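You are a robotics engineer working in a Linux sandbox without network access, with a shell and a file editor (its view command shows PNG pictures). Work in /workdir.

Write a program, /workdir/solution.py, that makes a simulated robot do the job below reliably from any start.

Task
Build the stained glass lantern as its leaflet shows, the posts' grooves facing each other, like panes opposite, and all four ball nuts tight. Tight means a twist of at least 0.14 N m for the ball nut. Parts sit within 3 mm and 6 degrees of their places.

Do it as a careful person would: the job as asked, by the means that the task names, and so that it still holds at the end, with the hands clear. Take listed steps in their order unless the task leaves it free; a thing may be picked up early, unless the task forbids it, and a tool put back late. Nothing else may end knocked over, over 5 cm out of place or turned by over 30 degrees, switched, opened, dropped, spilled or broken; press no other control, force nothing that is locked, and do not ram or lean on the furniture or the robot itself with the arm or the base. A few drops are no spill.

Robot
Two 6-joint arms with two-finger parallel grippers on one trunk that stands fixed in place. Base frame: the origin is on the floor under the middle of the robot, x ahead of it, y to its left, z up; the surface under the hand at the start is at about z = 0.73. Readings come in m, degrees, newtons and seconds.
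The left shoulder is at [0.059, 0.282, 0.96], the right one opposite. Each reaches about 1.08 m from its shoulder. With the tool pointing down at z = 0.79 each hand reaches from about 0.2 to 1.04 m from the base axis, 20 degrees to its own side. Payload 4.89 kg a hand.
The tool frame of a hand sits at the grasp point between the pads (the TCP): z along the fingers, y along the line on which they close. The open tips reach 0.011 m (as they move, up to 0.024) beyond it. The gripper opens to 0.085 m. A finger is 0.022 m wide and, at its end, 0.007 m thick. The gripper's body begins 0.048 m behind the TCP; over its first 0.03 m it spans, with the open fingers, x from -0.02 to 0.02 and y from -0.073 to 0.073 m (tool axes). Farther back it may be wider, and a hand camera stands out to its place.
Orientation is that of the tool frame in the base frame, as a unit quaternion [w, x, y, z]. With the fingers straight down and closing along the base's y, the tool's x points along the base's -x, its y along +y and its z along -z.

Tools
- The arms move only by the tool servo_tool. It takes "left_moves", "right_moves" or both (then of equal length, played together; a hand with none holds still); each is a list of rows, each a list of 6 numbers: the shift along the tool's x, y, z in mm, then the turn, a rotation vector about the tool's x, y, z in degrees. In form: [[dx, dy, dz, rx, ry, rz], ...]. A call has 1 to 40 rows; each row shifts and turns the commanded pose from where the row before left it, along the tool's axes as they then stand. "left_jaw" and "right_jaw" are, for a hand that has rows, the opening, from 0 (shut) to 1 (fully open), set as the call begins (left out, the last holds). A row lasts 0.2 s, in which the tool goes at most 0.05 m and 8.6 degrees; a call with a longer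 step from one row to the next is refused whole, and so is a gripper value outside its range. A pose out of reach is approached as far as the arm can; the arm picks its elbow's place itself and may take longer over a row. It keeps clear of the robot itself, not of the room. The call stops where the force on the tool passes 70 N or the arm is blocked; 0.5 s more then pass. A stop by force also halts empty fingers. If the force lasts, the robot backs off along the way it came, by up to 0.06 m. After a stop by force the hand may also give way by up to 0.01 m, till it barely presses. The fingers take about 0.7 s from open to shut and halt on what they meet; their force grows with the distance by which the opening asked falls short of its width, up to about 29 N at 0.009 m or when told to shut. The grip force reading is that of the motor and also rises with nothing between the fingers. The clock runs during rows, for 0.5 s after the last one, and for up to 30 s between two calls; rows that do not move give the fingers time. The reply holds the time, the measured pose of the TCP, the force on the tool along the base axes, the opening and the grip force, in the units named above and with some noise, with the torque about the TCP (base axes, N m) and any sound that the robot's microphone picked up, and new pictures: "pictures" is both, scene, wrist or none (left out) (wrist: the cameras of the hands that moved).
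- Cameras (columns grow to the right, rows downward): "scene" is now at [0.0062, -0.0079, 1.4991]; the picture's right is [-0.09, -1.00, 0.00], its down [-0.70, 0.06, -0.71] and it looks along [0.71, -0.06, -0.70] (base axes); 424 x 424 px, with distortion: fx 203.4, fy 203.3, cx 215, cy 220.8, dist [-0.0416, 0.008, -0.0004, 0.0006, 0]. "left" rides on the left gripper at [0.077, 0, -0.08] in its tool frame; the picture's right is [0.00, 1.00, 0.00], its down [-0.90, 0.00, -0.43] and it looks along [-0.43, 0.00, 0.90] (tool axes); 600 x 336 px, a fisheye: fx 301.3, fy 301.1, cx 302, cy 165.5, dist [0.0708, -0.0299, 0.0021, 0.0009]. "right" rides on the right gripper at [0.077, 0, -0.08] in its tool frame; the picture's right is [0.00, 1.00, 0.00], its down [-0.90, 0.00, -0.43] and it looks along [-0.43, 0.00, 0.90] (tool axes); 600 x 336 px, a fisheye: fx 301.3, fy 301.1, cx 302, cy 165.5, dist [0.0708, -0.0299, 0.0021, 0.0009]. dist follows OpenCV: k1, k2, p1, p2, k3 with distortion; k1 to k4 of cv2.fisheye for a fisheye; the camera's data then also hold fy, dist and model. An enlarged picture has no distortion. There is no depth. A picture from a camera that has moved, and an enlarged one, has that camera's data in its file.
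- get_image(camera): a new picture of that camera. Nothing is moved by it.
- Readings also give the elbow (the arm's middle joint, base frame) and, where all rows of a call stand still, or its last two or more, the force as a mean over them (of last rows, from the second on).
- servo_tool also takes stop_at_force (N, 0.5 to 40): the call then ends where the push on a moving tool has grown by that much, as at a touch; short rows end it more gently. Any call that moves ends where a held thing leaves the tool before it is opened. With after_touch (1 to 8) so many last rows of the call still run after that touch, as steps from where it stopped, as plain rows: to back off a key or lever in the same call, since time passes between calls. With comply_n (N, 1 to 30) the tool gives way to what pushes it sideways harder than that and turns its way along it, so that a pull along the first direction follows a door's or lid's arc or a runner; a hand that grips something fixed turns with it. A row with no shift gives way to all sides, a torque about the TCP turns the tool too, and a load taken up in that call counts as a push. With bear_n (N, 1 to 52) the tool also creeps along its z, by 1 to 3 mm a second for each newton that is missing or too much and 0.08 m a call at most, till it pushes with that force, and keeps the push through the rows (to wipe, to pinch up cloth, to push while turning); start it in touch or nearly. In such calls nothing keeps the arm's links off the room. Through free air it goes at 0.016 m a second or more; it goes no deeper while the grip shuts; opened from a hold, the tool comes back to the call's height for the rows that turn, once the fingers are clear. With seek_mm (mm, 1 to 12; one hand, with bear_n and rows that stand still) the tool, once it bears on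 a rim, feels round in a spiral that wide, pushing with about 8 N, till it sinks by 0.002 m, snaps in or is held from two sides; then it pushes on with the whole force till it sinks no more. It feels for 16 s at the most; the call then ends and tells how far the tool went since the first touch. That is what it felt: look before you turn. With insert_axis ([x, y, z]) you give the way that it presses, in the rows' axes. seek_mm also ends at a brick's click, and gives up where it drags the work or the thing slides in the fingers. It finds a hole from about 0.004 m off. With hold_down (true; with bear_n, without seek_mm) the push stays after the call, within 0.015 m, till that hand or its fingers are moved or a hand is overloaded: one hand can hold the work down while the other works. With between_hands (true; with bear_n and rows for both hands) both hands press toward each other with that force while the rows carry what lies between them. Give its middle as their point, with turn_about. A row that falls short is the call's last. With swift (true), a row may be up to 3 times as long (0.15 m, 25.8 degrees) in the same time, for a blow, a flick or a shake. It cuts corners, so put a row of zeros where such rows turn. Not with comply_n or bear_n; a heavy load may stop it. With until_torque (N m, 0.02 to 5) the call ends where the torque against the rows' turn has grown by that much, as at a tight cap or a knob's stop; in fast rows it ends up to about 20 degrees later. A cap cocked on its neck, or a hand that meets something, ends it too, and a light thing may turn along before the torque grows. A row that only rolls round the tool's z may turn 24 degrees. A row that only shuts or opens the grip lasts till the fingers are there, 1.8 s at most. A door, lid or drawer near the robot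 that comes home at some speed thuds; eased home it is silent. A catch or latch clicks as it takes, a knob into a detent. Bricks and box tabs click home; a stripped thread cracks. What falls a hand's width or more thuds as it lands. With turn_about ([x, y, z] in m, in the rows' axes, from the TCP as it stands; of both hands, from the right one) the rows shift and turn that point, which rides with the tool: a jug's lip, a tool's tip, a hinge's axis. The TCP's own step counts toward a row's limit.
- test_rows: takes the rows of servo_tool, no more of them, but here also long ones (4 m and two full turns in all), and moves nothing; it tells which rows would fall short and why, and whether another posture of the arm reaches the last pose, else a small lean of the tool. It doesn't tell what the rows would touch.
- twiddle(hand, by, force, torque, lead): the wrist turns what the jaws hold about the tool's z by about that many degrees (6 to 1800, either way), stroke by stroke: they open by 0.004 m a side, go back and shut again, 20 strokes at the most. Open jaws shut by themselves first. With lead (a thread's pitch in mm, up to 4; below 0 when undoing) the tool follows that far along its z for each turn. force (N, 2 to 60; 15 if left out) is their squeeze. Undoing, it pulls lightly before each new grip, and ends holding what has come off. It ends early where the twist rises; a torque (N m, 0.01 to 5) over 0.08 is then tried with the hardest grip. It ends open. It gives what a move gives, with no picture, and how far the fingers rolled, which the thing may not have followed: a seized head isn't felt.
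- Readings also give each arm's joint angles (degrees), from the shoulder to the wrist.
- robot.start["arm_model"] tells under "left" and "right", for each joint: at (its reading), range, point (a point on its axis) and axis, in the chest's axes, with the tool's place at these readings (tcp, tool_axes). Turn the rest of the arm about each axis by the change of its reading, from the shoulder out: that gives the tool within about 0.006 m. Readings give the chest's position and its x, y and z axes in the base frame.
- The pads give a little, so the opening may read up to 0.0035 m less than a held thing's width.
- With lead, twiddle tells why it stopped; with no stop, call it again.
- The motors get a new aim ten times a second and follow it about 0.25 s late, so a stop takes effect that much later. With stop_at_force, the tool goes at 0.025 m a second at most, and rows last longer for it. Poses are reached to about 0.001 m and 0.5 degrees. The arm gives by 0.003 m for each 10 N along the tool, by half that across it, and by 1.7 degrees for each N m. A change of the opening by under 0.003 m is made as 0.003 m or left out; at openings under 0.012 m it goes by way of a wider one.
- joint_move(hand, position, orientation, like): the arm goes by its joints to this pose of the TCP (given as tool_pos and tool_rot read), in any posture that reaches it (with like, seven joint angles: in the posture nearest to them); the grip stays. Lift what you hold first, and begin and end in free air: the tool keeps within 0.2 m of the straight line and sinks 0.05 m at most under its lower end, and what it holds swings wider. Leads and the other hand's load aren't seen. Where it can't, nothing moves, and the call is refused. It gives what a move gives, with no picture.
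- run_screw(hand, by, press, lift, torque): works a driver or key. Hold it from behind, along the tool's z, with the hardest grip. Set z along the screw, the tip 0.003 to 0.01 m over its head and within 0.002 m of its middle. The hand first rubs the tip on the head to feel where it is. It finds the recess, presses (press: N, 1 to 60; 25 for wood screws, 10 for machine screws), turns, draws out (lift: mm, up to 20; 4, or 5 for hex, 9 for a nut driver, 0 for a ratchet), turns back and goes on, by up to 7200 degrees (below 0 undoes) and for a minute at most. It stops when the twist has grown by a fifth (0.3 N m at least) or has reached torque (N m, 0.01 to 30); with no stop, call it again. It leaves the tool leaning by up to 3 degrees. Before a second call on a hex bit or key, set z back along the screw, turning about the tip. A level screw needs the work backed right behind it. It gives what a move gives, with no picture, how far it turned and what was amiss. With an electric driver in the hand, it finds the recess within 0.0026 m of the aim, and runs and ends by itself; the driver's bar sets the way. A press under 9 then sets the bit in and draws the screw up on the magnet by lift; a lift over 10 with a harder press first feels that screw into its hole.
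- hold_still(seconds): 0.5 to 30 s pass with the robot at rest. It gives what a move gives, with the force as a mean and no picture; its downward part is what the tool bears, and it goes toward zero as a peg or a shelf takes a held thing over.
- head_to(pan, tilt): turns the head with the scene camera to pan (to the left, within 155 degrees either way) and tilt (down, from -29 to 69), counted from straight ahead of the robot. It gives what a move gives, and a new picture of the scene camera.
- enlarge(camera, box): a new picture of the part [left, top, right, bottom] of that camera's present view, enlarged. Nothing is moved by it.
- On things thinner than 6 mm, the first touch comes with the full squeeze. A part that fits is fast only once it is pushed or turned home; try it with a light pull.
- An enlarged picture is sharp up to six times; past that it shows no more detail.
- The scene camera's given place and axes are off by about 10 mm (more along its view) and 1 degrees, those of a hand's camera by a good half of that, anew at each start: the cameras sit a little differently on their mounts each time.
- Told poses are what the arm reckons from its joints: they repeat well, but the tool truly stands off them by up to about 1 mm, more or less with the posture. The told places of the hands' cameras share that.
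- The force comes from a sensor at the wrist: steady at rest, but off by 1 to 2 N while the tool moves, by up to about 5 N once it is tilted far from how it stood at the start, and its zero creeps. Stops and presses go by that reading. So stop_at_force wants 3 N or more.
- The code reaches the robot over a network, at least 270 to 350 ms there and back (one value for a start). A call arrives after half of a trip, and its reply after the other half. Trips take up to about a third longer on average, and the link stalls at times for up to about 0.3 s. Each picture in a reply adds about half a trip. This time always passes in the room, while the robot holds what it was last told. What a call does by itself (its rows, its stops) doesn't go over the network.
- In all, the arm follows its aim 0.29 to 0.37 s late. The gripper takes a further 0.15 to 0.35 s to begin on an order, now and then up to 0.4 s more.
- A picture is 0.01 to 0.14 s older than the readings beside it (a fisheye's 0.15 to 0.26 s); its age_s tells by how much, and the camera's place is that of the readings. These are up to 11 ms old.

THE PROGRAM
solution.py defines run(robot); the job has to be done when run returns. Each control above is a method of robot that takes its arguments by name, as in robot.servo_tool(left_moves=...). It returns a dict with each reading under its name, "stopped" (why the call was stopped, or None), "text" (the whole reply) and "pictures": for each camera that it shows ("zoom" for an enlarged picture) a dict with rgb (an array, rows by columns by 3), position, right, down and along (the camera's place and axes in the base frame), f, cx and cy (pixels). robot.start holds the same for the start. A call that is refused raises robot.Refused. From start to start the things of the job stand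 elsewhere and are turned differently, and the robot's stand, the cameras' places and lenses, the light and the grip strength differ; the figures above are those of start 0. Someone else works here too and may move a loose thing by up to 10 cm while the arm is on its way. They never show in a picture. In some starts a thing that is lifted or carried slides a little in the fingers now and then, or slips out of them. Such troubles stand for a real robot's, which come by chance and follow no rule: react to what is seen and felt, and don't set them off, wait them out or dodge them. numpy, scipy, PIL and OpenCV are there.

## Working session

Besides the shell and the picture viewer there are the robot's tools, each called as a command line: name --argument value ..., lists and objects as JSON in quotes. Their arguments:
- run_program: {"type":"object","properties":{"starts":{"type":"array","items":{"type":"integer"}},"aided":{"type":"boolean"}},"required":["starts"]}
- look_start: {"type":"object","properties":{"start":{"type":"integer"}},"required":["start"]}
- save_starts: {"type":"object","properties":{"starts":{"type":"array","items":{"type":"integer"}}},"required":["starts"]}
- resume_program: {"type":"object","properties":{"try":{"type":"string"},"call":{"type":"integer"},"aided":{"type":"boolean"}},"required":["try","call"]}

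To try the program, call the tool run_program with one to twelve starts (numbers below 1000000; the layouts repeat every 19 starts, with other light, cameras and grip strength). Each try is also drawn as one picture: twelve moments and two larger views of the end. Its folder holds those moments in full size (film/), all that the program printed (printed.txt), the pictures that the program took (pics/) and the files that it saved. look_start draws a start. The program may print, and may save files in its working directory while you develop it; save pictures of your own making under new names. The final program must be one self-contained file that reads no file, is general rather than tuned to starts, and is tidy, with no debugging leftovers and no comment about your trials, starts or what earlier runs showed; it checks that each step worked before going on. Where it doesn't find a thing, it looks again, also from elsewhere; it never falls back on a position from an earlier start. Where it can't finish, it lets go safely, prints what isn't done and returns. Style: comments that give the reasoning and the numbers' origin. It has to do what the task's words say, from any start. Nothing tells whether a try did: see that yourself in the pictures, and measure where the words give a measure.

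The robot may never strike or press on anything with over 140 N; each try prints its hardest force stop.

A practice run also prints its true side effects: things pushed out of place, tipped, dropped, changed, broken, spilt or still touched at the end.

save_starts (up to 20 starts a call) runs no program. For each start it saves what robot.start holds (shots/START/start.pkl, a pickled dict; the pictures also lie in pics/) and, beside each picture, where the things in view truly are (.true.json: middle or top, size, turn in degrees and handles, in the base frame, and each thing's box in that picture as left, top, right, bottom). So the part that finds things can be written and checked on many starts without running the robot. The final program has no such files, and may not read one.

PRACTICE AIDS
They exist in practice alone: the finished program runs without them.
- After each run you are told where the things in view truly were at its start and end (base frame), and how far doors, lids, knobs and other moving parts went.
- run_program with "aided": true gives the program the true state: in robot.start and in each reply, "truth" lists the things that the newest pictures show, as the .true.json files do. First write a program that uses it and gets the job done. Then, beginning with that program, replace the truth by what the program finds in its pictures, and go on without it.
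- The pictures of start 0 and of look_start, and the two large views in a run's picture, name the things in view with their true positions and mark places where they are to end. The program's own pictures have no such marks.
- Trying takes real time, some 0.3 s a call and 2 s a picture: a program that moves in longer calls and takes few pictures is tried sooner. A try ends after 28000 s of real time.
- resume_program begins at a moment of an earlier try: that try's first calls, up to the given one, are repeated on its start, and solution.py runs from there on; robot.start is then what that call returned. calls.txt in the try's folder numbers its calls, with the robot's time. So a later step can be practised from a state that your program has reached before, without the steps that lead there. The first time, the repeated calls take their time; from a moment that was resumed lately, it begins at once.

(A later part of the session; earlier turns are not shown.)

```bash
cd /workdir; cat src/j_job.py src/k_run.py
```

```text
# ---------------------------------------------------------------- building the lantern

TIGHT = 0.2             # N m: the 0.14 that the task asks for, and a margin for the sensor
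SITE = 66 + 110         # half the base's width, and a hand's


def turns(seat, step):
    return [seat @ spin(Z, yaw) for yaw in range(0, 360, step)]


def corner(k, z):
    """The k-th rod, turned so that +x and +y point to its two neighbours."""
    return spin(Z, 90 * k) @ shift(-ROD_AT, -ROD_AT, z)


# For each kind: its seats in the frame of the base; how far over its seat it meets what guides it; and the
# step by which to feel for the mouth of those guides, which is about the play that it has in them.
Fitting = namedtuple('Fitting', 'seats entry feel')
FITTINGS = {
    'dish': Fitting(turns(shift(z=PLATE), 15), RING, 0.6),
    'light': Fitting(turns(shift(z=PLATE + 2.2), 15), 9.1, 1.0),
    'post': Fitting([corner(k, PLATE) for k in range(4)], ROD_TOP - PLATE, 1.5),
    'pane': Fitting([T for k in range(4) for T in turns(spin(Z, 90 * k) @ shift(0, -ROD_AT, PLATE), 180)], POST_H, 0.9),
    'frame': Fitting(turns(shift(z=FRAME_Z), 90), ROD_TOP - FRAME_Z, 1.0),
    'nut': Fitting([T for k in range(4) for T in turns(corner(k, NUT_Z), 20)], ROD_TOP - NUT_Z, 0.9),
    'roof': Fitting(turns(shift(z=NUT_Z - ROOF_PLUG), 90), ROOF_PLUG, 1.0),
}


def release_height(part):
    """How far over its seat a part is let go: the dish's rim keeps the fingers from following the light all the way."""
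    return 2.5 if part.type == 'light' else 0


def hover(part, seat):
    """The height over its seat at which a part is clear of the rods and nuts."""
    return (NUT_Z + 25 if part.type == 'roof' else ROD_TOP) - seat[2, 3] + 14


class Builder(Handler):

    def seats(self, part):
        """The seats that are still free for a part. A pane goes opposite its like, and beside the others."""
        built = [p for p in self.parts if p.type == part.type and p.seat is not None]
        seats = [T for T in FITTINGS[part.type].seats if all(norm(at(T) - at(p.seat)) > 20 for p in built)]
        if part.type == 'pane' and built:
            # Tulip panes are mostly yellow and red, diamond panes white and blue.
            warmth = {pane: np.nanmean(pane.colours[..., 1]) for pane in self.panes}
            divide = (min(warmth.values()) + max(warmth.values())) / 2
            like = (warmth[part] > divide) == (warmth[built[0]] > divide)
            seats = [T for T in seats if (abs(T[:3, 0] @ built[0].seat[:3, 0]) > 0.5) == like]
        return seats

    def seat_room(self, hand, part, seat, grasp):
        """The gap round the hand on the way from over the rods down to a seat."""
        T = self.base.pose @ seat @ grasp.pose
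        gap = hand.clearance(shift(z=hover(part, seat)) @ T, grasp.width, (part.name,), EMPTY)
        return gap if gap < 0 else min(gap, self.fingers_room(hand, part, shift(z=release_height(part)) @ T, grasp))

    def fits(self, hand, part, grasp):
        return any(self.seat_room(hand, part, seat, grasp) > 1.5 for seat in self.seats(part))

    def choose_seat(self, hand, part):
        grasp = part.grasp()
        scored = []
        for seat in self.seats(part):
            gap, T = self.seat_room(hand, part, seat, grasp), self.base.pose @ seat @ grasp.pose
            if gap > 0.5:
                beside = hand.clearance(shift(z=15) @ T, part.kind.wide(part.width), (), EMPTY)
                scored.append((hand.effort(T) / 25 - min(gap, 4) - 0.3 * min(beside, 14), len(scored), seat))
        if not scored:
            raise Trouble(f'the {part.name} cannot be brought to its place as it is held')
        return min(scored)[2]

    def fetch(self, hand, part):
        """Gets a part into the hand in a way that lets it be built in; from an awkward place by way of a free one."""
        for _ in range(5):
            far = [0 if part.pose is None else norm((at(part.pose) - h.arm.foot)[:2]) for h in (hand, hand.other)]
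            if far[0] > max(far[1], 880):
                self.fetch_for(hand, part)
            self.locate(self.use(hand), part)
            grasps = part.kind.grasps if tilt_of(part.pose) < 45 else []
            grasp = self.choose_grasp(hand, part, [g for g in grasps if self.fits(hand, part, g)])
            if grasp:
                return self.take(hand, part, grasp)
            if part.type == 'pane' and not grasps:
                if self.hand_over(hand.other, part):
                    return
                self.clear_round(shift(*apply(part.pose, part.kind.middle)), 120, [self.roof, *self.nuts])
            if not self.bring_out(self.use(hand), part) and not self.shove(hand, part):
                self.fetch_for(hand, part)
        raise Trouble(f'the {part.name} does not come to lie well')

    def fetch_for(self, hand, part):
        """Has the other hand bring a part to where this one can take it."""
        self.locate(self.use(hand.other), part)
        if not self.bring_out(hand.other, part) and not self.shove(hand.other, part):
            raise Trouble(f'neither hand can get at the {part.name}')

    def see_lantern(self, hand):
        """Measures the lantern from where the hand is; says whether it is about where it was."""
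        picture = hand.picture_of(self.base.outline(), 1.15)
        T, quality = fit_pose([picture], self.lantern(), self.base.pose, (2, 2, 1, 0.15, 0.15, 1), (24, 12, 6, 3),
                              others=self.around(self.base))
        if quality > 0.5:
            self.lay(self.base, T)
        return quality > 0.5

    def over(self, part, seat, height):
        """The tool pose that puts the held part at a height over its seat."""
        return self.base.pose @ shift(z=height) @ seat @ inv(part.held)

    def height(self, hand, part, seat):
        return (inv(self.base.pose @ seat) @ hand.pose @ part.held)[2, 3]

    def line_up(self, hand, part):
        """Brings the held part over a free seat, and returns that."""
        for _ in range(3):
            seat = self.choose_seat(hand, part)
            hand.travel(self.over(part, seat, hover(part, seat)), rest=3)
            if self.see_lantern(hand):
                return seat
            self.locate(hand, self.base)
        raise Trouble('the lantern is not where it was seen')

    def aim(self, hand, part, seat):
        """Lowers the held part to just over the mouth of its guides. Part and lantern are measured
        from the same pose of the hand, so what the arm and the camera's mount are off by cancels out."""
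        self.check_held(hand, part)
        loose = part.type == 'nut' and (abs(part.held[0, 3]) > 4.5 or part.held[2, 3] > tip_z(part.width) + 8.5)
        if loose or self.seat_room(hand, part, seat, part.grasp()) < 0:
            raise Trouble(f'the {part.name} has slid too far in the fingers')
        poses = between(hand.pose, self.over(part, seat, hover(part, seat)), 10, 4)
        if hand.play(poses + between(poses[-1], self.over(part, seat, FITTINGS[part.type].entry + 7), 8, 4)):
            raise Trouble(f'the {part.name} met something over the lantern')
        hand.rest()
        if part.width != PANE_T:        # so near its groove, a pane's end does not stand out
            self.check_held(hand, part)
        self.see_lantern(hand)

    def withdraw(self, hand, part, seat):
        """Draws the part straight up out of its guides, with less force than would lift the lantern."""
        way = hover(part, seat) - self.height(hand, part, seat)
        hand.move(self.base.pose[:3, 2] * max(way, 0), 4, rest=2, stop_at_force=8)

    def sink(self, hand, part, seat, height, step, force=TOUCH):
        """Lowers the part to a height over its seat; says whether it got there without a push.
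        The tool strays by half a degree, so every 20 mm the part's foot is set back on its line and its lean
        is taken out. The line yields to a push from the side by what the arm gives, 0.15 mm a newton."""
        up, line, calm = self.base.pose[:3, 2], at(hand.pose @ part.held), hand.force
        for _ in range(10):
            way, foot = self.height(hand, part, seat) - height, at(hand.pose @ part.held)
            if way < 0.7:
                break
            push = (hand.force - calm) * [1, 1, 0]
            line = line + 0.15 * push * (norm(push) > 1.2)
            aside = np.cross(up, np.cross(line + 0.15 * push - foot, up))
            lean = rotvec(self.over(part, seat, 0) @ inv(hand.pose))
            goal = pose(foot + 0.7 * aside - min(way, 20) * up, rot(0.7 * lean * (norm(lean) > 0.25))) @ shift(*-foot) @ hand.pose
            if hand.line(goal, step, rest=1, stop_at_force=force) or norm(hand.force - calm) > force + 1:
                return False
        return True

    def probe(self, hand, part, seat, n, top, bottom):
        """The n-th try at the mouth of the guides, on widening rings round the place that the pictures gave.
        The arm stops a third of a second late, so it is slow wherever the part may meet an edge."""
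        aside = shift(*rot(Z * 137.5 * n) @ X * FITTINGS[part.type].feel * ((n > 0) + (n > 6)))
        hand.settle(aside @ self.over(part, seat, top), at(part.held), 0.25)
        return self.sink(hand, part, seat, bottom, 0.5)

    def enter(self, hand, part, seat):
        """Feels the part into its guides: it is in when it gets well below their rim."""
        entry = FITTINGS[part.type].entry
        end, rim = release_height(part), entry - 1
        for n in range(19):
            free = self.probe(hand, part, seat, n, max(rim, entry) + 2.5, max(entry - 6, end or -3))
            height = self.height(hand, part, seat)
            if free or height < rim - np.clip(entry / 3 - 0.2, 0.7, 3) - (n > 0):
                return
            rim = max(rim, height)
            hand.move((0, 0, max(rim, entry) + 2 - height), 2, rest=1)
            if n % 3 == 2:          # the bumps may have turned it in the fingers
                self.withdraw(hand, part, seat)
                self.aim(hand, part, seat)
        raise Trouble(f'the {part.name} does not go in')

    def touch_rod(self, hand, part, seat):
        """Sets a nut's underside on the rod's end, beside its mouth. The pictures leave open how far off the nut is
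        along their line of sight. The height of this touch tells that, and with it where the nut is sideways."""
        entry = FITTINGS['nut'].entry
        hand.move(hand.pose[:3, 1] * 5.5, rest=1)
        if self.sink(hand, part, seat, entry - 6, 0.5):
            raise Trouble(f'the {part.name} does not meet the rod')
        sight = at(part.held) - at(hand.mount)
        log(' touch', '%.2f' % (self.height(hand, part, seat) - entry), at(part.held))
        part.held = shift(*sight / sight[2] * (self.height(hand, part, seat) - entry)) @ part.held
        hand.move((0, 0, 2.5), 2, rest=2)

    def start_nut(self, hand, part, seat):
        """Sets a nut on its rod. It stops 4 mm in, where its thread begins; on the rod's chamfer, 2 mm in at the most."""
        for first in (1, 5, 9, 13):
            self.touch_rod(hand, part, seat)
            rim, calm = FITTINGS['nut'].entry, hand.force
            for n in (0, *range(first, first + 4)):
                if self.probe(hand, part, seat, n, rim + 2.5, 1):
                    break
                depth = rim - self.height(hand, part, seat)
                if depth > 2.8:
                    return
                rim -= min(depth, 0)
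                hand.move((0, 0, max(depth, 0) + 2), 2, rest=3)
                if hand.force[2] < calm[2] - 1.5:       # it pulls, so the thread has caught it after all
                    hand.move((0, 0, -max(depth, 0) - 2), 2)
                    return
            self.withdraw(hand, part, seat)
            self.aim(hand, part, seat)
        raise Trouble(f'the {part.name} does not go onto its rod')

    def push_home(self, hand, part, seat):
        """Pushes harder where the part binds, but first gives way to the side: 6 N up there tip the lantern."""
        end, calm = release_height(part), hand.force
        for force in (6, 6, 9, 13, 17):
            if self.sink(hand, part, seat, end + 5, 2.5, force):
                self.sink(hand, part, seat, end or -4, 0.5)
            if self.height(hand, part, seat) < end + 3:
                return
            if norm((hand.force - calm)[:2]) > 2:
                hand.move((hand.force - calm) * [0.15, 0.15, 0] + Z, rest=3)
            if norm((hand.force - calm)[:2]) > 4:
                break
        # A long part that has slid unseen is home that much sooner; the pictures will tell.
        if self.height(hand, part, seat) > {'pane': 22, 'post': 8}.get(part.type, 0):
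            raise Trouble(f'the {part.name} sticks on its way down')

    def screw_down(self, hand, part):
        """Turns a nut till the wrist feels it tight, and says whether it does. The thread is an M6, with a lead of 1 mm."""
        part.pose, part.held = hand.pose @ part.held, None
        hand.carry()
        for _ in range(5):
            hand.read(self.robot.twiddle(hand=hand.side, by=1080, force=15, torque=TIGHT, lead=1.0))
            log(' twiddle', '%.1f %d' % (hand.pose[2, 3], hand.arm.joints(hand.pose)[5]), [l for l in hand.text.split('\n') if not l.startswith(('left_', 'right_', 'chest', 'head', 'time'))])
            if 'torque asked for' in (hand.stopped or ''):
                return True
            if hand.opening < 5:
                break
        return False

    def sits(self, hand, part, seat):
        """Whether the pictures show the part in this seat: first from where the hand is, then from two sides."""
        for attempt in range(3):
            if attempt:
                hand.look(apply(self.base.pose @ seat, part.kind.middle), 260, hand.yaw() + 90, 12, hand.opening)
            if not self.see_lantern(hand):
                continue
            T = self.base.pose @ seat
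            found, quality = follow(part, hand.picture_of(part.outline(T, 8)), T, (0.7, 0.7, 1.5, 1, 1, 1.5),
                                    others=self.lantern().placed(self.base.pose))
            log(' sits', part.name, 'q %.2f' % quality, at(inv(T) @ found), rotvec(inv(T) @ found))
            if quality > 0.5 and norm((at(found) - at(T)) * [1, 1, 0.6]) < 3 and tilt_of(inv(T) @ found) < 4:
                return True
        return False

    def insert(self, hand, part):
        """Puts the held part into a seat, and lets go."""
        seat, home = self.line_up(hand, part), True
        try:
            self.aim(hand, part, seat)
            (self.start_nut if part.type == 'nut' else self.enter)(hand, part, seat)
            if FITTINGS[part.type].entry > 10:
                self.push_home(hand, part, seat)
        except Lost:                # it may well have fallen into its seat
            if part.type == 'nut':
                raise
        except Trouble:
            self.withdraw(hand, part, seat)
            raise
        if part.type == 'nut':
            home = self.screw_down(hand, part)
            hand.rest(opening=part.kind.wide(part.width))
        else:
            self.let_go(hand, part)
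        hand.move((0, 0, 45), 8, rest=2)
        if not home or not self.sits(hand, part, seat):
            self.lay(part, self.base.pose @ seat)
            raise Trouble(f'the {part.name} is not in its seat')
        part.seat = seat
        self.lay(part, self.base.pose @ seat)

    def empty_hand(self):
        """Sets down whatever is still held."""
        hand = self.active
        for part in [p for p in self.parts if p.held is not None]:
            try:
                if hand.opening > max(part.width - 5.5, 2):
                    return self.set_down(hand, part)
            except Lost:
                pass
            home = part.pose
            self.let_go(hand, part)
            hand.move((0, 0, 45))
            part.astray = part.lost = True
            if norm((at(part.pose) - at(home))[:2]) < 20:       # it may have dropped straight back
                self.lay(part, home)
                part.lost = False

    def leave(self):
        """Takes the hand away. What it could not set down anywhere, it lets go of just over the table."""
        hand = self.active
        for part in [p for p in self.parts if p.held is not None]:
            hand.move((0, 0, hand.table - lowest(hand.pose, hand.load)), 5, stop_at_force=TOUCH)
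            self.let_go(hand, part)
            hand.move((0, 0, 60))
        hand.park()

    def attempt(self, part, again):
        """One try at building a part in. A pane is hard to set down, so it gets a second try in the same grip."""
        if again and part.held is not None and part.width == PANE_T and self.active.opening > 2:
            return self.insert(self.active, part)
        self.empty_hand()
        for pane in self.panes if part.type == 'pane' else ():
            if pane.colours is None:
                self.locate(self.use(self.left), pane)
        hands = (self.left, self.right) if part.type in ('post', 'pane') else (self.right, self.left)
        for hand in hands:
            if any(self.fits(hand, part, grasp) for grasp in part.kind.grasps):
                self.fetch(hand, part)
                return self.insert(hand, part)
        raise Trouble(f'neither hand has room at the place of the {part.name}')

    def build_in(self, parts):
        """Builds in like parts. One that has failed twice waits for the others, which may be in its way."""
        failures = {part: 0 for part in parts}
        while failures:
            part = min(failures, key=lambda p: failures[p] // 2)
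            if failures[part] == 7:
                raise Trouble(f'the {part.name} could not be built in')
            try:
                log('#####', part.name)
                self.attempt(part, failures[part] % 2)
                del failures[part]
                save_state(self, part.name)
            except Trouble as trouble:
                print(f'{part.name}: {trouble}')
                log('TROUBLE', part.name, trouble, pp(self.active.pose))
                failures[part] += 1

    # ---- the base

    def in_reach(self, T):
        """Whether the lantern can be built with its base at T: the left hand, on whose side the panes stand, reaches
        all their seats, one hand or the other each rod, and a hand's camera can swing round each nut."""
        def reaches(hand, part, seat):
            return any(hand.arm.allowed(hand.arm.joints(T @ shift(z=hover(part, seat)) @ seat @ grasp.pose), 6)
                       for grasp in part.kind.grasps)
        swing = np.array([(*apply(corner(k, NUT_Z + 117) @ spin(Z, yaw), 85 * X), 25) for k in range(4) for yaw in range(0, 360, 30)])
        return (all(reaches(self.left, self.panes[0], seat) for seat in FITTINGS['pane'].seats)
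                and all(any(reaches(h, self.posts[0], seat) for h in (self.left, self.right)) for seat in FITTINGS['post'].seats)
                and self.room.gaps(moved_balls(T, swing)).min() > 5)

    def clear_round(self, middle, reach, parts):
        """Sets those of these parts in the open that lie loose within a square round a place."""
        for part in parts:
            if part.pose is not None and part.seat is None and np.abs(apply(inv(middle), at(part.pose))[:2]).max() < reach:
                try:
                    self.locate(self.use(self.right), part)
                    self.bring_out(self.right, part)
                except Trouble as trouble:
                    print(f'{part.name}: {trouble}')
                    self.empty_hand()

    def slide_base(self):
        """Slides the base toward the robot: as little as will do, on a free way."""
        base = self.base
        hand = self.use(min((self.left, self.right), key=lambda h: norm(at(base.pose) - h.arm.foot)))
        self.locate(hand, base)

        def gap(way):
            return self.room.gaps(moved_balls(shift(*way) @ base.pose, base.kind.balls), ('table', base.name)).min()
        ways = [rot(Z * angle) @ X * -far for far in range(10, 150, 5) for angle in sorted(range(-70, 71, 10), key=abs)]
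        way = next((w for w in ways if self.in_reach(shift(*w - 8 * unit(w)) @ base.pose)
                    and all(gap(w * k) > min(gap(w * 0) - 1, 15) for k in (0.25, 0.5, 0.75, 1))), None)
        if way is None:
            nearer = [p for p in (self.dish, self.light, self.roof, *self.nuts) if p.pose is not None and p.pose[0, 3] < base.pose[0, 3]]
            return self.clear_round(base.pose, SITE, nearer)
        # Drawn by the rod that leads, it does not swing round.
        grasp = self.choose_grasp(hand, base, [g._replace(cost=-(base.pose[:3, :3] @ at(g.pose)) @ unit(way) / 5)
                                               for g in base.kind.grasps])
        if grasp is None:
            raise Trouble('the hand cannot get at a rod')
        self.close_on(hand, base, grasp)
        hand.move(way, 3, rest=2, stop_at_force=20)
        log(' slid', way, F(hand))
        self.let_go(hand, base)
        self.lay(base, base.pose)
        hand.move((0, 0, 60), 8)
        self.locate(hand, base)

    def make_ready(self):
        """Brings the base within reach, and the nuts away from it: once the lantern stands, it hides them and bars the hand."""
        self.clear_round(self.base.pose, SITE, self.nuts)
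        for _ in range(5):
            if self.in_reach(self.base.pose):
                return
            try:
                self.slide_base()
            except Trouble as trouble:
                print(f'base: {trouble}')
        if not self.in_reach(self.base.pose):
            raise Trouble('the base cannot be brought within reach')


def run(robot):
    builder = Builder(robot)
    try:
        builder.survey()
        builder.make_ready()
        # The leaflet's order.
        for parts in ([builder.dish], [builder.light], builder.posts, builder.panes, [builder.frame], builder.nuts, [builder.roof]):
            builder.build_in(parts)
    except (Trouble, robot.Refused) as trouble:
        print(f'Stopped: {trouble}.')
    for step in (builder.empty_hand, builder.leave):
        try:
            step()
        except (Trouble, robot.Refused) as trouble:
            print(f'While leaving: {trouble}.')
    missing = [part.name for part in builder.parts[1:] if part.seat is None]
    print('Not built in: ' + ', '.join(missing) + '.' if missing else 'The lantern is built, and all four nuts are tight.')
```

```bash
cd /workdir; cat src/i_handling.py
```

```text
# ---------------------------------------------------------------- taking parts and setting them down

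TOUCH = 4.0             # N: a push that the wrist sensor tells from its own 1 to 2 N of error
EMPTY = np.zeros((0, 4))


class Handler(Bench):

    def fingers_room(self, hand, part, T, grasp):
        """The gap round a hand that shuts on a part at the tool pose T, or opens and leaves it.
        It is taken a little way back, as the finger tips are meant to come close to what lies under them."""
        gaps = [hand.clearance(T @ shift(z=-min(grasp.spare, 4)), grasp.width, (part.name,), EMPTY)]
        for back in (min(grasp.spare, 4), 20, 45):
            if gaps[-1] > 0:
                gaps.append(hand.clearance(T @ shift(z=-back), part.kind.wide(grasp.width), (part.name,), EMPTY))
        return min(gaps)

    def choose_grasp(self, hand, part, grasps):
        """The best of these grasps, or None. Room of up to 4 mm counts most, then a short way."""
        scored = []
        for grasp in grasps:
            T, wide = part.pose @ grasp.pose, part.kind.wide(grasp.width)
            gap = self.fingers_room(hand, part, T, grasp)
            if gap > 1.5 and hand.clearance(shift(z=40) @ T, grasp.width, (part.name,)) > 1.5:
                beside = hand.clearance(T, wide, (part.name, 'table', 'tray', 'rack'))
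                tried = sum(norm(at(T) - at(M)) < 12 and abs(T[:3, 1] @ M[:3, 1]) > 0.992 for M in part.missed)
                scored.append((grasp.cost + 12 * tried - 2 * min(gap, 4) - 0.3 * min(beside, 12) + hand.effort(T) / 25,
                               len(scored), grasp))
        for _, _, grasp in sorted(scored)[:8]:
            if hand.route(part.pose @ grasp.pose @ shift(z=-45), part.kind.wide(grasp.width)):
                return grasp
        return None

    def close_on(self, hand, part, grasp):
        """Goes to a part, sees that it is still there, and shuts the fingers on it."""
        wide = part.kind.wide(grasp.width)
        hand.travel(part.pose @ grasp.pose @ shift(z=-45), wide, 3)
        picture = hand.picture_of(part.outline(margin=6))
        T, quality = follow(part, picture, part.pose, (1, 1, 0.3, 0.3, 0.3, 0.7), others=self.around(part))
        if quality < 0.4:
            raise Trouble(f'the {part.name} is no longer where it was')
        goal = T @ grasp.pose
        hand.line(goal @ shift(z=-24), 10, rest=2, stop_at_force=8)
        if not hand.stopped:
            hand.settle(goal @ shift(z=-24), (0, 0, 20), 0.4, 5)
            hand.line(hand.pose @ shift(z=(inv(hand.pose) @ goal)[2, 3]), 1.5, rest=2, stop_at_force=TOUCH)
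        short = (inv(hand.pose) @ goal)[2, 3]
        log(' short', '%.1f' % short, grasp[1:], hand.stopped is not None)
        part.missed.append(goal)
        if hand.stopped and short > grasp.spare:
            hand.line(hand.pose @ shift(z=short - 45), 10)
            raise Trouble(f'the fingers met something at the {part.name}')
        if hand.stopped or short > 0.8:
            hand.line(hand.pose @ shift(z=-0.7 if hand.stopped else short - 0.3), rest=1)
        hand.rest(opening=0)
        # The pads give, so the opening reads up to 3.5 mm short.
        if not -4.5 < hand.opening - grasp.width < 2.5:
            hand.rest(opening=wide)
            hand.line(hand.pose @ shift(z=-45), 15)
            raise Trouble(f'the fingers missed the {part.name}')
        miss = at(inv(hand.pose) @ goal)
        part.held = part.taken = shift(miss[0], 0, miss[2]) @ inv(grasp.pose)
        part.width, part.missed = grasp.width, []

    def centre(self, hand, part):
        """Takes a standing nut again a quarter turn on. Each pinch pushes it onto the fingers' midline,
        so after two its place between them is known better than from any picture."""
        first, wide = hand.pose, part.kind.wide(part.width)
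        for turn in (90, -90):
            if all(hand.clearance(first @ shift(z=-2) @ spin(Z, turn * k), wide, (part.name,)) > 0.5 for k in np.linspace(0, 1, 7)):
                hand.rest(opening=wide)
                hand.line(first @ spin(Z, turn), turn=8.5, rest=2)
                hand.rest(opening=0)
                drift = at(inv(hand.pose) @ first)
                part.held = part.taken = pose((drift[0], 0, drift[2] + part.held[2, 3]), part.held)
                return

    def take(self, hand, part, grasp):
        self.close_on(hand, part, grasp)
        if part.type == 'nut' and tilt_of(hand.pose @ part.held) < 2 and tilt_of(hand.pose) > 178:
            self.centre(hand, part)
        self.room.remove(part.name)
        hand.carry(part)
        hand.move((0, 0, 40), 5, rest=2)
        hand.rise_clear()
        self.check_held(hand, part)

    def check_held(self, hand, part):
        """Measures how the part sits in the fingers now. A poor picture changes nothing."""
        if hand.opening < max(part.width - 5.5, 2):
            raise Lost('the fingers are empty')
        seen = [(part.held, 0)]
        for side in (12, -24, 0):
            hand.carry()
            held, quality = measure_held(part, hand.picture_of(part.outline(hand.pose @ part.held, 6)))
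            hand.carry(part)
            # What lies behind a pane can feign its ends, so a slide counts once it shows before a second background.
            alike = [q for other, q in seen if part.width != PANE_T or norm(at(held) - at(other)) < 2.5]
            if alike:
                part.held = held if max(quality, *alike) > 0.35 else part.held
                return hand.carry(part)
            seen.append((held, quality + 0.3 * (abs(held[0, 3] - part.held[0, 3]) < 3)))        # straight down is the likely way
            hand.move(side * hand.pose[:3, 1] + 8 * Z, rest=3)

    def let_go(self, hand, part):
        part.pose, part.held = hand.pose @ part.held, None
        hand.carry()
        hand.rest(opening=part.kind.wide(part.width))

    def free_spots(self, hand, radius):
        """Places on the bare table that both hands reach with ease; roomy ones near this hand first."""
        view = self.overview
        bare = cv2.medianBlur((view.layer('bare', 0)[0] > 0.5).astype(np.uint8), 7)
        room = cv2.distanceTransform(bare, cv2.DIST_L2, 5)[::12, ::12].ravel() * view.step
        spots = np.c_[view.grid[::12, ::12].reshape(-1, 2), np.full(len(room), hand.table)]
        room = np.minimum(room + 15, self.room.gaps(np.c_[spots + 8 * Z, np.zeros(len(room))], ('table',))) - radius
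        open_air = self.room.gaps(np.c_[spots + 200 * Z, np.zeros(len(room))], ('table',))
        reach = np.array([np.linalg.norm((spots - h.arm.foot)[:, :2], axis=1) for h in (hand, hand.other)])
        cost = (np.linalg.norm(spots - at(hand.pose), axis=1) / 10 - np.minimum(room, 60) - np.minimum(open_air, 250) / 2
                + np.maximum(reach[1] - 740, 0) / 4)
        apart = np.min([np.linalg.norm((spots - at(h.parking))[:, :2], axis=1) for h in (hand, hand.other)], axis=0)
        cost += np.maximum(280 - apart, 0)
        fair = [k for k in np.argsort(cost) if room[k] > 25 and 340 < reach[0, k] < 740][::3]
        for k in fair:          # near a wall, an elbow may keep a hand from standing upright
            cramped = [max(h.clearance(hand_pose(spots[k] + 40 * Z, yaw), 20, (), EMPTY) for yaw in (0, 180)) < 8 for h in (hand, hand.other)]
            cost[k] += np.dot(cramped, (500, 40))
        return spots[sorted(fair, key=cost.item)[:20]]

    def set_down(self, hand, part):
        """Sets the held part on a free place of the table, upright if the grasp lets it.
        If there is none, it goes back to where it was taken; a pane that is held by its faces, into its slot."""
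        hand.rise_clear()
        grasp = part.grasp()
        for tilt, landing in landings(part.kind, grasp) if part.width != PANE_T else ():
            landing = shift(*-apply(landing, part.kind.middle) * [1, 1, 0]) @ landing
            for spot in self.free_spots(hand, np.linalg.norm(part.outline(landing)[:, :2], axis=1).max()):
                poses = [flat(spot, yaw) @ landing @ grasp.pose for yaw in range(0, 360, 20)]
                poses = [T for T in poses if self.fingers_room(hand, part, T, grasp) > 3
                         and hand.clearance(shift(z=25) @ T) > 15 and hand.arm.allowed(hand.arm.joints(T), 8)]
                for T in sorted(poses, key=hand.effort)[:3]:
                    if hand.route(shift(z=25) @ T):
                        self.lower(hand, part, T)
                        return self.note_landing(hand, part, tilt)
        home = part.slot if part.width == PANE_T else part.pose
        self.lower(hand, part, home @ grasp.pose)
        self.lay(part, home)

    def lower(self, hand, part, T):
        """Takes the held part to the tool pose T, the last millimetres by feel, and lets go."""
        hand.travel(shift(z=25) @ T)
        for aside in (1.5, -3, 4.5, -6, 7.5, -9) * (part.width == PANE_T):      # a pane feels for the gap between its rails
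            if not hand.move((0, 0, T[2, 3] + 7 - hand.pose[2, 3]), 0.7, stop_at_force=3):
                break
            hand.move(4 * Z)
            hand.move(aside * T[:3, 1], rest=2)
        if not hand.move((0, 0, T[2, 3] + 5 - hand.pose[2, 3]), 3, stop_at_force=TOUCH):
            hand.move((0, 0, -8), 0.5, stop_at_force=3)
        self.let_go(hand, part)
        hand.line(hand.pose @ shift(z=-45), 10)

    def note_landing(self, hand, part, tilt):
        if tilt <= part.kind.rocks:
            part.pose = pose((*apply(part.pose, part.kind.middle)[:2], hand.table), levelled(part.pose, part.kind, Z))
        part.astray = True
        self.lay(part, part.pose)

    def bring_out(self, hand, part):
        """Takes a part in any way that it can be taken and sets it down in the open; says whether it could."""
        for _ in range(1 + (part.type == 'post' and tilt_of(part.pose) > 45)):
            grasps = []
            for grasp in leaning_grasps(part):
                tilt, T = next(landings(part.kind, grasp), (None, None))
                if tilt is not None and (part.type != 'pane' or grasp.width > PANE_T):
                    cost = tilt / 7 + 15 * (tilt > part.kind.rocks) + max(135 - tilt_of(T @ grasp.pose), 0) / 10
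                    grasps.append(grasp._replace(cost=grasp.cost + cost))
            grasp = self.choose_grasp(hand, part, grasps)
            if grasp:
                self.take(hand, part, grasp)
                self.set_down(hand, part)
                return True
            if part.type == 'post':         # its two ends are alike
                part.pose = part.pose @ shift(z=POST_H) @ spin(unit((1, 1, 0)), 180)
        return False

    def meeting_pose(self, giver, pane):
        """A pose in the air in which the giver can hold out a pane and the other hand has most room to take it."""
        taker, grasp, options = giver.other, pane.grasp(), []
        for place in ((460, 0, 1000), (560, 0, 1020)):
            for T in (pose(place, rot(Z * yaw) @ rot(X * tilt)) for yaw in range(0, 360, 30) for tilt in (-45, -25, 25, 45)):
                if giver.clearance(T @ grasp.pose) > 20:
                    giver.stand_by(T @ grasp.pose)
                    room = max(min(taker.clearance(T @ g.pose @ shift(z=-back)) for back in (0, 45)) for g in pane.kind.grasps)
                    own_side = (T @ grasp.pose)[1, 2] * giver.arm.sign       # so that it can leave again
                    options += [(tilt_of(T) / 5 - min(room, 70) - 20 * min(own_side, 0.5), len(options), T)] * int(room > 5)
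        for _, _, T in sorted(options):
            if giver.route(T @ grasp.pose):
                return T
        raise Trouble(f'the hands have no place to pass the {pane.name} on')

    def giving_grasps(self, pane):
        """Grasps by a pane's edges that keep the gripper below its middle and the camera below its top."""
        return [g._replace(cost=g.cost + abs(g.pose[2, 3] - PANE_H / 2) / 10) for g in leaning_grasps(pane)
                if g.width == PANE_W and (apply(g.pose, [(0, 0, 0), -100 * Z, at(MOUNT)])[:, 2] < (60, 60, PANE_H)).all()]

    def hand_over(self, giver, pane):
        """Picks a lying pane up by its edges, and has the other hand take it by its faces; says whether it could."""
        taker = giver.other
        grasp = self.choose_grasp(self.use(giver), pane, self.giving_grasps(pane))
        if grasp is None:
            return False
        self.take(giver, pane, grasp)
        giver.travel(self.meeting_pose(giver, pane) @ pane.grasp().pose, rest=3)
        self.check_held(giver, pane)
        giver.stand_by()
        home, pane.pose = pane.pose, giver.pose @ pane.held
        try:
            grasp = self.choose_grasp(taker, pane, pane.kind.grasps)
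            if grasp is None:
                raise Trouble(f'the {taker.side} hand cannot get at the {pane.name}')
            self.close_on(taker, pane, grasp)
        except Trouble:
            pane.pose = home
            taker.park()
            raise
        pane.pose, self.active = pane.slot, taker
        giver.carry()
        giver.rest(opening=85)
        giver.line(giver.pose @ shift(z=-60), 10)
        giver.stand_by()
        taker.stand_by()
        giver.park()
        self.check_held(taker, pane)
        return True

    def shoving_poses(self, part, way):
        """(cost, tool pose) from which the shut finger tips can move a part this way. A small part is pushed from
        behind. A pane is too thin for that, so they bear on its face and drag it."""
        middle, body = apply(part.pose, part.kind.middle), apply(part.pose, part.kind.shape.vertices)
        for lean, yaw in product((0 * Y, -20 * Y, -35 * Y, -25 * X, 25 * X), range(0, 360, 90)):
            T = pose((0, 0, 0), rot(lean)) @ hand_pose((0, 0, 0), heading(way) + yaw) @ shift(z=-tip_z(0))
            balls = moved_balls(T, hand_balls(0))
            low = balls[:, 2] - balls[:, 3]
            if part.type == 'pane':
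                for x, z in product((0, -20, 20), (0, -30, 30)):
                    spot = apply(part.pose, (x, 0, PANE_H / 2 + z))
                    yield norm(lean) / 4 + np.hypot(x, z) / 5, shift(*spot + Z * (8 - low.min())) @ T
            else:
                for tips in (body[:, 2].min() + 2, middle[2] + 2, body[:, 2].max() - 4):
                    front = (balls[:, :3] @ way + balls[:, 3])[low - low.min() < body[:, 2].max() - tips].max()
                    behind = middle - way * (((middle - body) @ way).max() + front + 3)
                    yield norm(lean) / 4 + abs(tips - middle[2]), shift(*behind[:2], tips - low.min()) @ T

    def shove(self, hand, part):
        """Moves a low part that the fingers cannot get round to where there is more room beside it and over it;
        says whether it could."""
        balls, options = moved_balls(shift(z=2) @ part.pose, part.kind.balls * [1, 1, 1, 0.7]), []
        fallen = balls * [1, 1, 0, 1] + [0, 0, balls[:, 2].min(), 0]        # once it is off what it leans on
        above = np.r_[apply(part.pose, part.kind.middle) + 150 * Z, 0][None]

        def gap(body, way):
            return self.room.gaps(body + np.r_[way, 0], ('table', part.name)).min()
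        for way in (rot(Z * angle) @ X for angle in range(0, 360, 15)):
            ends = []
            for far in range(9, 100 if part.type == 'pane' else 55, 9):
                if gap(balls, way * far) < min(gap(balls, 0 * way), 3) - 1:
                    break
                ends += [(min(2 * gap(fallen, way * far), 40) + min(gap(above, way * far), 120) / 3, far)] * (far > 20)
            if ends:
                room, far = max(ends)
                options += [(cost + hand.effort(T) / 10 - room, T, way, far) for cost, T in self.shoving_poses(part, way)
                            if hand.clearance(T, 0, (part.name,)) > 1.5]
        for _, start, way, far in sorted(options, key=lambda option: option[0]):
            if (all(hand.clearance(shift(*way * far * k + up * Z) @ start, 0, (part.name,)) > 1.5
                    for k, up in ((0.25, 0), (0.5, 0), (0.75, 0), (1, 0), (1, 30))) and hand.route(shift(z=30) @ start)):
                hand.travel(shift(z=30) @ start, 0, 4)
                if hand.line(start, 3, stop_at_force=TOUCH):
                    hand.move(2 * Z)
                elif part.type != 'pane':
                    hand.move(far * way, 4, rest=1, stop_at_force=2 * TOUCH)
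                elif hand.move(-14 * Z, 0.5, stop_at_force=3):
                    hand.move(far * way, 2.5, bear_n=TOUCH)
                log(' shoved', way, far, F(hand))
                self.lay(part, shift(*way * max((at(hand.pose) - at(start)) @ way, 0)) @ part.pose)
                part.astray = True
                hand.move(30 * Z - 3 * way)
                return True
        return False
```

```bash
cd /workdir; cat src/b_parts.py | sed -n 1,97p; cat dev/ed.py; cat dev/hook.py; cat dev/t7.py; cat dev/load.py
```

```text
# ---------------------------------------------------------------- the kit
# The sizes were measured on the parts. Each part has its origin in the middle of its underside.

TABLE = 730.0           # as the task gives it; the cameras measure the last millimetres
NEAR_EDGE = 200.0       # the table begins no nearer than the robot's trunk allows
BOARD = 10.0            # the two boards on which the kit is laid out
PITCH, ROWS = 44.0, 130.0       # on their board, posts and panes stand in two rows
PEGS = PITCH * np.array([1.5, 0.5, -0.5, -1.5])
PLATE, RING = 22.0, 2.7         # top of the base plate, and height of the ring on it
ROD_AT, ROD_TOP = 45.05, 150.0
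POST_H, PANE_H, PANE_W, PANE_T, FRAME_H = 110.0, 108.0, 77.0, 3.6, 8.0
FRAME_Z = PLATE + POST_H
NUT_Z = FRAME_Z + FRAME_H
ROOF_PLUG = 6.0
LEAFLET_LEAN = 0.15     # mm back for each mm up, at the least
CORNERS = [(1, 1), (-1, 1), (-1, -1), (1, -1)]

ROD = (lathe([(3.45, PLATE), (3.45, 127), (2.9, 130.5)], 4)
       + lathe([(2.95, 130.5), (2.95, 148.5), (2.0, ROD_TOP), (0, ROD_TOP)], 12))
RODS = [ROD.placed(shift(ROD_AT * x, ROD_AT * y)) for x, y in CORNERS]
# The plate's edges are rounded, so its outline shows short of its top and its underside.
BASE = (lathe([(65.85, 1.7), (65.85, PLATE - 1.7), (0, PLATE - 1.7)], 4) + join(RODS)
        + lathe([(27.45, PLATE + RING), (23.45, PLATE + RING)]))
DISH = lathe([(0, 0), (23.1, 0), (23.1, 11.3), (20.05, 11.3), (20.05, 2.2), (0, 2.2)])
HOLLOW = lathe([(20.05, 11.3)])
LIGHT = lathe([(0, 0), (19.1, 0), (19.1, 14.5), (0, 14.5)])
NUT = lathe([(2.6, 0), (10.05, 0), (10.05, 12.1), (7, 12.1), (3.9, 15), (5.8, 17), (6.55, 21.2),
             (3, 24.2), (0, 25)], 16, 25)
# A post has a square bore, and grooves in its faces toward +x and +y.
POST = (prism([(-10, -10), (10, -10), (10, -2.9), (5.7, -2.9), (5.7, 2.9), (10, 2.9), (10, 10),
               (2.9, 10), (2.9, 5.7), (-2.9, 5.7), (-2.9, 10), (-10, 10)], 0, POST_H)
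        + lathe([(3.95, 0), (3.95, POST_H)], 4)
        + join(box(*r, 0, POST_H).blind() for r in [(-10, -4, -10, 10), (-4, 10, -10, -4), (4, 5.6, -4, 5.6),
                                                    (-4, 4, 4, 5.6), (3, 10, 3, 10)]))
FRAME = (lathe([(31, 0), (59, 0), (59, FRAME_H), (31, FRAME_H), (31, 0)], 4)
         + join(lathe([(3.5, 0), (3.5, FRAME_H)], 12).placed(shift(ROD_AT * x, ROD_AT * y)) for x, y in CORNERS))
ROOF = (lathe([(30, 0), (30, ROOF_PLUG), (35.05, ROOF_PLUG), (35.05, 8.7), (0, 8.7)], 4)
        + lathe([(31, 8.7), (8, 32)], 4).blind() + lathe([(10.05, 32), (10.05, 34.1), (0, 34.1)], 4)
        + lathe([(0, 40.2), (8.95, 40.2), (8.95, 51.7), (0, 51.7)], 16))
# The board of the posts, from their row, and on it the rails between which the panes stand.
RACK = [(-33, 215, -97, 97, -BOARD, 0)] + [(ROWS - 30, ROWS + 30, y - 9, y + 9, 0, 15) for y in PEGS]
TRAY = (-135, 135, -104.5, 104.5, 0, BOARD)
TRAY_BARS = [(-4, 128, y - 4.5, y + 4.5, BOARD, 22) for y in (11, 65)]        # the frame rests on these


def make_pane():
    """Glass in the x-z plane with a round lead along each of its four edges."""
    r = PANE_T / 2
    x, z = PANE_W / 2 - r, PANE_H - r

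    def lead(length):
        return lathe([(0, -r), (0.7 * r, -0.7 * r), (r, 0), (r, length), (0.7 * r, length + 0.7 * r),
                      (0, length + r)], 8, 60)
    return (join(lead(z - r).placed(shift(s * x, 0, r)) for s in (-1, 1))
            + join(lead(2 * x).placed(shift(-x, 0, h) @ spin(Y, 90)) for h in (r, z))
            + box(-x, x, -0.8, 0.8, r, z).blind())


PANE = make_pane()


# ---------------------------------------------------------------- the gripper
# The told mount of a hand camera, in the tool frame. The true one is found at each start.
MOUNT = pose((77, 0, -80.2), rot(Y * -25.5) @ rot(Z * 90))
PAD = 11.0              # half a finger's width


def tip_z(opening):
    """How far the finger tips reach beyond the TCP: they swing on links 57.5 mm long."""
    return np.sqrt(57.5 ** 2 - (opening / 2 - 5.7) ** 2) - 33.6


def finger_cover(opening):
    """What the fingers and their links hide from the camera."""
    t, half = tip_z(opening), opening / 2
    return join(box(-x, x, s * (half + near), s * (half + far), t - back, t - front).blind()
                for s in (-1, 1) for x, near, far, front, back in
                [(11.6, 0.2, 7.5, -0.3, 38), (8, 7, 19, 8, 38), (20, 0, 36, 37, 70), (20, -half, 40, 72, 90)])


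@lru_cache(None)
def hand_balls(opening):
    """The gripper and its camera as balls (x, y, z, radius) in the tool frame; the last eight are its back part."""
    t, half = tip_z(opening), opening / 2
    knuckle = np.array([55 + 0.083 * opening, -64 - 0.27 * opening])
    side = [(x, half + 3.5, t - 3.5 - 6 * k, 3.5) for x in (-7.5, -2.5, 2.5, 7.5) for k in range(6)]
    side += [(x, half + y, t - 0.5, 0.5) for x in (-10, 10) for y in (0.5, 6.5)]
    side += [(0, half + 9.5, t - 16, 7.5), (0, half + 11, t - 27, 8.5)]
    for x in (-9, 9):
        for k in np.linspace(0, 1, 4):
            side.append((x, *((1 - k) * np.array([half + 10, t - 45]) + k * np.array([15, -77])), 10.5))
            side.append((x, *((1 - k) * np.array([half + 23, t - 50]) + k * knuckle), 10.5))
    side = np.array(side + [(0, 26, -88, 22), (-38, 8, -102, 20)])
    back = [(0, 0, -85, 22), (55, 0, -107, 13)] + [(83, y, -93, 20) for y in (-14, 0, 14)]
    return np.vstack([side, side * [1, -1, 1, 1], back, [(0, 0, z, 41) for z in (-125, -160, -195)]])

def edit(name, *pairs):
    import glob
    p = glob.glob(f'/workdir/src/{name}_*.py')[0]; s = open(p).read()
    for old, new in zip(pairs[::2], pairs[1::2]):
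        if isinstance(old, tuple):
            a = s.index(old[0]); b = s.index(old[1], a + 1) if old[1] else len(s); s = s[:a] + new + s[b:]
        else:
            assert s.count(old) == 1, (s.count(old), old); s = s.replace(old, new)
    open(p, 'w').write(s)


# ================================================================ development only
import pickle, os, time as _time, sys
np.set_printoptions(precision=2, suppress=True, linewidth=170)
_N = [0]; _LOG = []
def log(*a):
    with open('log.txt', 'a') as f: print(*a, file=f)
def overlay(pic, shape):
    im = (255 * (pic.rgb[..., ::-1] / 255.) ** 0.75).astype(np.uint8).copy()
    uv = edge_points(pic, (shape + pic.cover()).placed(inv(pic.camera)), 5)[3]
    for u, v in uv: cv2.circle(im, (int(round(u * 8)), int(round(v * 8))), 6, (255, 0, 255), -1, cv2.LINE_AA, 3)
    return im
def show(tag, pictures, shape):
    os.makedirs('ov', exist_ok=True)
    for p in pictures:
        cv2.imwrite('ov/%03d_%s.jpg' % (_N[0], tag.replace(' ', '')), overlay(p, shape), [cv2.IMWRITE_JPEG_QUALITY, 88]); _N[0] += 1
def pp(T): return '%s yaw %.2f tilt %.2f' % (at(T), yaw_of(T), tilt_of(T))
class HandStub:
    def __init__(s, h): s.mount, s.wood, s.side, s.table = h.mount, h.wood, h.side, h.table
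def _getstate(p):
    d = dict(p.__dict__); d.pop('logs'); d['rgb'] = cv2.imencode('.jpg', p.rgb, [cv2.IMWRITE_JPEG_QUALITY, 98, cv2.IMWRITE_JPEG_SAMPLING_FACTOR, cv2.IMWRITE_JPEG_SAMPLING_FACTOR_444])[1]; d['hand'] = HandStub(p.hand); return d
def _setstate(p, d):
    p.plain = False; p.__dict__.update(d); p.rgb = cv2.imdecode(p.rgb, 1); p.logs = np.log(cv2.GaussianBlur(p.rgb.astype(np.float32), (0, 0), 0.8) + 25)
def freeze(o):
    """plain data, so that it can be loaded outside of this module"""
    if isinstance(o, Picture): d = _getstate(o); d['hand'] = d['hand'].__dict__; d['own'] = o.own.__dict__; return ('Picture', d)
    if isinstance(o, Shape): return ('Shape', o.__dict__)
    if isinstance(o, Part): return ('Part', {k: v for k, v in o.__dict__.items() if k != 'kind'})
    if isinstance(o, (list, tuple)): return ('list', [freeze(x) for x in o])
    return ('raw', o)
def thaw(t):
    k, d = t
    if k == 'Picture':
        p = Picture.__new__(Picture); h = HandStub.__new__(HandStub); h.__dict__.update(d['hand']); _setstate(p, dict(d, hand=h, own=Shape(**d['own']) if 'own' in d else finger_cover(d['opening']))); return p
    if k == 'Shape': return Shape(**d)
    if k == 'Part': p = Part(d['type'], d['name']); p.__dict__.update(d); return p
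    return [thaw(x) for x in d] if k == 'list' else d
def dump(tag, *things):
    os.makedirs('data', exist_ok=True); _LOG.append(tag)
    pickle.dump(freeze(things), open('data/%03d_%s.pkl' % (len(_LOG), tag.replace(' ', '')), 'wb'))
def _wrap_measure(name):
    f = globals()[name]
    def g(part, pictures, others, *room):
        dump('m_' + part.name, part, pictures, others, *[r.things for r in room]); t = _time.time()
        T, q = f(part, pictures, others, *room)
        log('measure', part.name, pp(T), 'q %.2f' % q, 'moved', at(T) - at(part.pose), '%.1fs' % (_time.time() - t)); show(part.name, pictures, part.kind.shape.placed(T))
        return T, q
    globals()[name] = g
def install():
    for n in ('measure_small', 'measure_post', 'measure_pane'): _wrap_measure(n)
    f0 = fit
    def g(pictures, scene, spread, reaches, start=None, spacing=5):
        x, q = f0(pictures, scene, spread, reaches, start, spacing)
        if len(spread) >= 12: log('calib', x, q); dump('calib', pictures, _B[0].base.pose)
        return x, q
    globals()['fit'] = g
    sp0 = Bench.spot
    def spot(self, part, view, lift=0):
        r = sp0(self, part, view, lift)
        if part.astray:
            log(' spot', part.name, r and pp(part.pose)); dump('spot_' + part.name, part, view.pictures, view.xs, view.ys, view.free)
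            os.makedirs('ov', exist_ok=True)
            for p, fr in zip(view.pictures, view.free):
                im = overlay(p, part.kind.shape.placed(part.pose)) if r else p.rgb[..., ::-1].copy(); im[fr == 0] //= 2
                cv2.imwrite('ov/%03d_spot.jpg' % _N[0], im); _N[0] += 1
        return r
    Bench.spot = spot
    s0 = Bench.scan
    def scan(self, *a):
        P = s0(self, *a); dump('scan', P); return P
    Bench.scan = scan
    i0 = Bench.__init__
    def init(self, robot): i0(self, robot); _B.append(self)
    Bench.__init__ = init
_B = []
def F(h): return 'F %s T %s open %.1f %s' % (h.force, h.torque * 1000, h.opening, h.stopped or '')
def install2():
    f0 = follow
    def g(part, picture, guess, spread, axes=None, others=None):
        T, q = f0(part, picture, guess, spread, axes, others)
        if axes is None:
            log(' follow', part.name, 'q %.2f' % q, at(T) - at(guess), rotvec(T @ inv(guess))); show('f_' + part.name, [picture], part.kind.shape.placed(T))
            dump('f_' + part.name, part, picture, guess, others)
        return T, q
    globals()['follow'] = g
    m0 = measure_held
    def mh(part, picture):
        dump('h_' + part.name, part, picture)
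        H, q = m0(part, picture)
        log(' held', part.name, 'q %.2f' % q, at(H) - at(part.held), rotvec(H @ inv(part.held)), 'open %.1f' % picture.hand.opening); show('h_' + part.name, [picture], part.kind.shape.placed(picture.tool @ H))
        return H, q
    globals()['measure_held'] = mh
    p0 = fit_pose
    def fp(pictures, shape, guess, *a, **k):
        T, q = p0(pictures, shape, guess, *a, **k)
        if _B and guess is _B[0].base.pose:
            log(' lantern', 'q %.2f' % q, at(T) - at(guess), rotvec(T @ inv(guess))); show('lantern', pictures, shape.placed(T)); dump('lantern', pictures, shape, guess)
        return T, q
    globals()['fit_pose'] = fp
    def trace(cls, name, fmt):
        f = getattr(cls, name)
        def g(self, *a, **k):
            try: r = f(self, *a, **k)
            except Trouble as t: log('!!', name, t); raise
            log(' ' + name, '#%d' % _C[0], fmt(self, r, *a)); return r
        setattr(cls, name, g)
    def off(b, h, p, s): D = inv(b.base.pose @ s) @ h.pose @ p.held; return '%s %s %s' % (at(D), rotvec(D), F(h))
    trace(Builder, 'sink', lambda b, r, h, p, s, z, *a: ('to %.1f ' % z + off(b, h, p, s)).split('stopped')[0] + ('' if r else 'STOP'))
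    trace(Builder, 'aim', lambda b, r, h, p, s: off(b, h, p, s))
    trace(Handler, 'close_on', lambda b, r, h, p, G: '%s tool %s held %s %s' % (p.name, pp(h.pose), at(p.held) - at(inv(G.pose)), F(h)))
    trace(Handler, 'shove', lambda b, r, h, p: '%s %s %s' % (r, pp(p.pose), F(h)))
    trace(Handler, 'lower', lambda b, r, h, p, T: '%s tool %s' % (pp(p.pose), pp(T)))
_C = [0]
class Counted:
    def __init__(s, r): s.r = r; s.start = r.start; s.Refused = r.Refused
    def __getattr__(s, n):
        f = getattr(s.r, n)
        def g(**k): _C[0] += 1; return f(**k)
        return g
def save_state(b, tag):
    os.makedirs('state', exist_ok=True)
    st = dict(calls=_C[0], things=b.room.things, active=b.active.side, parts=[freeze(p) for p in b.parts], pictures=freeze(b.overview.pictures),
              hands={h.side: {k: getattr(h, k) for k in ('mount', 'wood', 'table', 'slips', 'waiting', 'lens')} for h in (b.left, b.right)})
    pickle.dump(st, open('state/%s.pkl' % tag.replace(' ', ''), 'wb')); log('== state', tag, 'call', _C[0])
def load_state(cls, robot, path):
    st = pickle.load(open(path, 'rb')); s0 = pickle.load(open('/workdir/shots/%d/start.pkl' % (int(path.split('_start')[1].split('/')[0]) % 19), 'rb'))
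    now = robot.start; robot.start = dict(s0, **{k: v for k, v in now.items() if k != 'pictures'}); b = cls(robot); _C[0] = st['calls']
    b.room.things, b.room.lists, b.active = st['things'], {}, getattr(b, st['active'])
    for p, f in zip(b.parts, st['parts']): p.__dict__.update(f[1])
    for h in (b.left, b.right): h.__dict__.update(st['hands'][h.side]); h.waiting = h.__dict__.get('parked', h.waiting)
    P = thaw(st['pictures'])
    for p in P: p.hand = getattr(b, p.hand.side)
    b.overview = Overview(P); W = b.room.things['walls']; b.back = W[0][0][0, 3] - W[0][1][0] + 3; b.side = W[1][0][1, 3] + W[1][1][1] - 3
    return b

_run = run
def finish(b):
    try:
        if b.dish.seat is None: b.make_ready()
        for parts in ([b.dish],[b.light],b.posts,b.panes,[b.frame],b.nuts,[b.roof]): b.build_in([p for p in parts if p.seat is None])
        print('done')
    except Trouble as t: log('END',t); print(t)
    b.empty_hand(); b.active.park()
def run(robot):
    install(); install2(); S = int(os.getcwd().split('_start')[-1])
    s0 = Bench.survey
    def survey(b): s0(b); save_state(b, 'survey')
    Bench.survey = survey
    b0 = Builder.build_in
    def build_in(b, parts):
        if S in EXPERIMENTS: EXPERIMENTS[S](b, parts)
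        b0(b, parts)
    Builder.build_in = build_in
    _run(Counted(robot))
def lay_pane(k):
    def f(b, parts):
        if parts is b.panes:
            for p in b.panes: b.locate(b.use(b.left), p)
            log('EXPERIMENT lay pane', b.bring_out(b.left, b.panes[k]))
    return f
def drop(kind, k, share, up=0):
    """lets the k-th of a kind fall at a share of its way to the lantern"""
    def f(b, parts):
        if parts[0].type == kind:
            l0, done = b.line_up, []
            def line_up(hand, part):
                if part is parts[k] and not done:
                    done.append(1); seat = b.choose_seat(hand, part); poses = hand.route(b.over(part, seat, hover(part, seat)))
                    hand.play(poses[:max(int(len(poses) * share), 1)]); log('EXPERIMENT drop', pp(hand.pose @ part.held))
                    hand.rest(opening=part.width + 12); hand.rest(opening=0); raise Lost('dropped for a test')
                return l0(hand, part)
            b.line_up = line_up
    return f
def topple(kind, tilts):
    """lays a part down at these tilts, one after the other, then treats it as fallen"""
    def f(b, parts):
        if parts[0].type == 'dish':
            part = getattr(b, kind); k = part.kind; old = k.tilts; b.locate(b.use(b.right), part)
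            for t in tilts:
                k.tilts = [t]; log('EXPERIMENT topple', t, b.bring_out(b.right, part), pp(part.pose))
            k.tilts = old; part.lost = True
            P = []
            for yaw in (0, 90, 180):
                b.right.look(apply(part.pose, k.middle), 240, yaw, 20, 85); P.append(b.right.picture_of(part.outline(margin=22)))
            dump('toppled', part, P); show('toppled', P, k.shape.placed(part.pose))
            if kind == 'roof':
                b.fetch(b.right, part); raise Trouble('experiment over')
        if parts[0].type == {'dish': 'light', 'light': 'post'}.get(kind): raise Trouble('experiment over')
    return f
EXPERIMENTS = {57: topple('dish', [90]), 60: topple('dish', [90, 180]), 61: topple('light', [90]), 37: topple('light', [90, 180]), 36: topple('roof', [110])}
import glob,pickle,sys
for f in sorted(glob.glob('/workdir/src/[a-y]_*.py'))+['/workdir/dev/hook.py']: exec(compile(open(f).read(),f,'exec'))
sys.path.insert(0,'/workdir/dev')
from mont import mont
from truth import truth
def load(f): return thaw(pickle.load(open(f,'rb')))
def bright(im): return (255*(im[...,::-1]/255.)**0.75).astype(np.uint8).copy()
```

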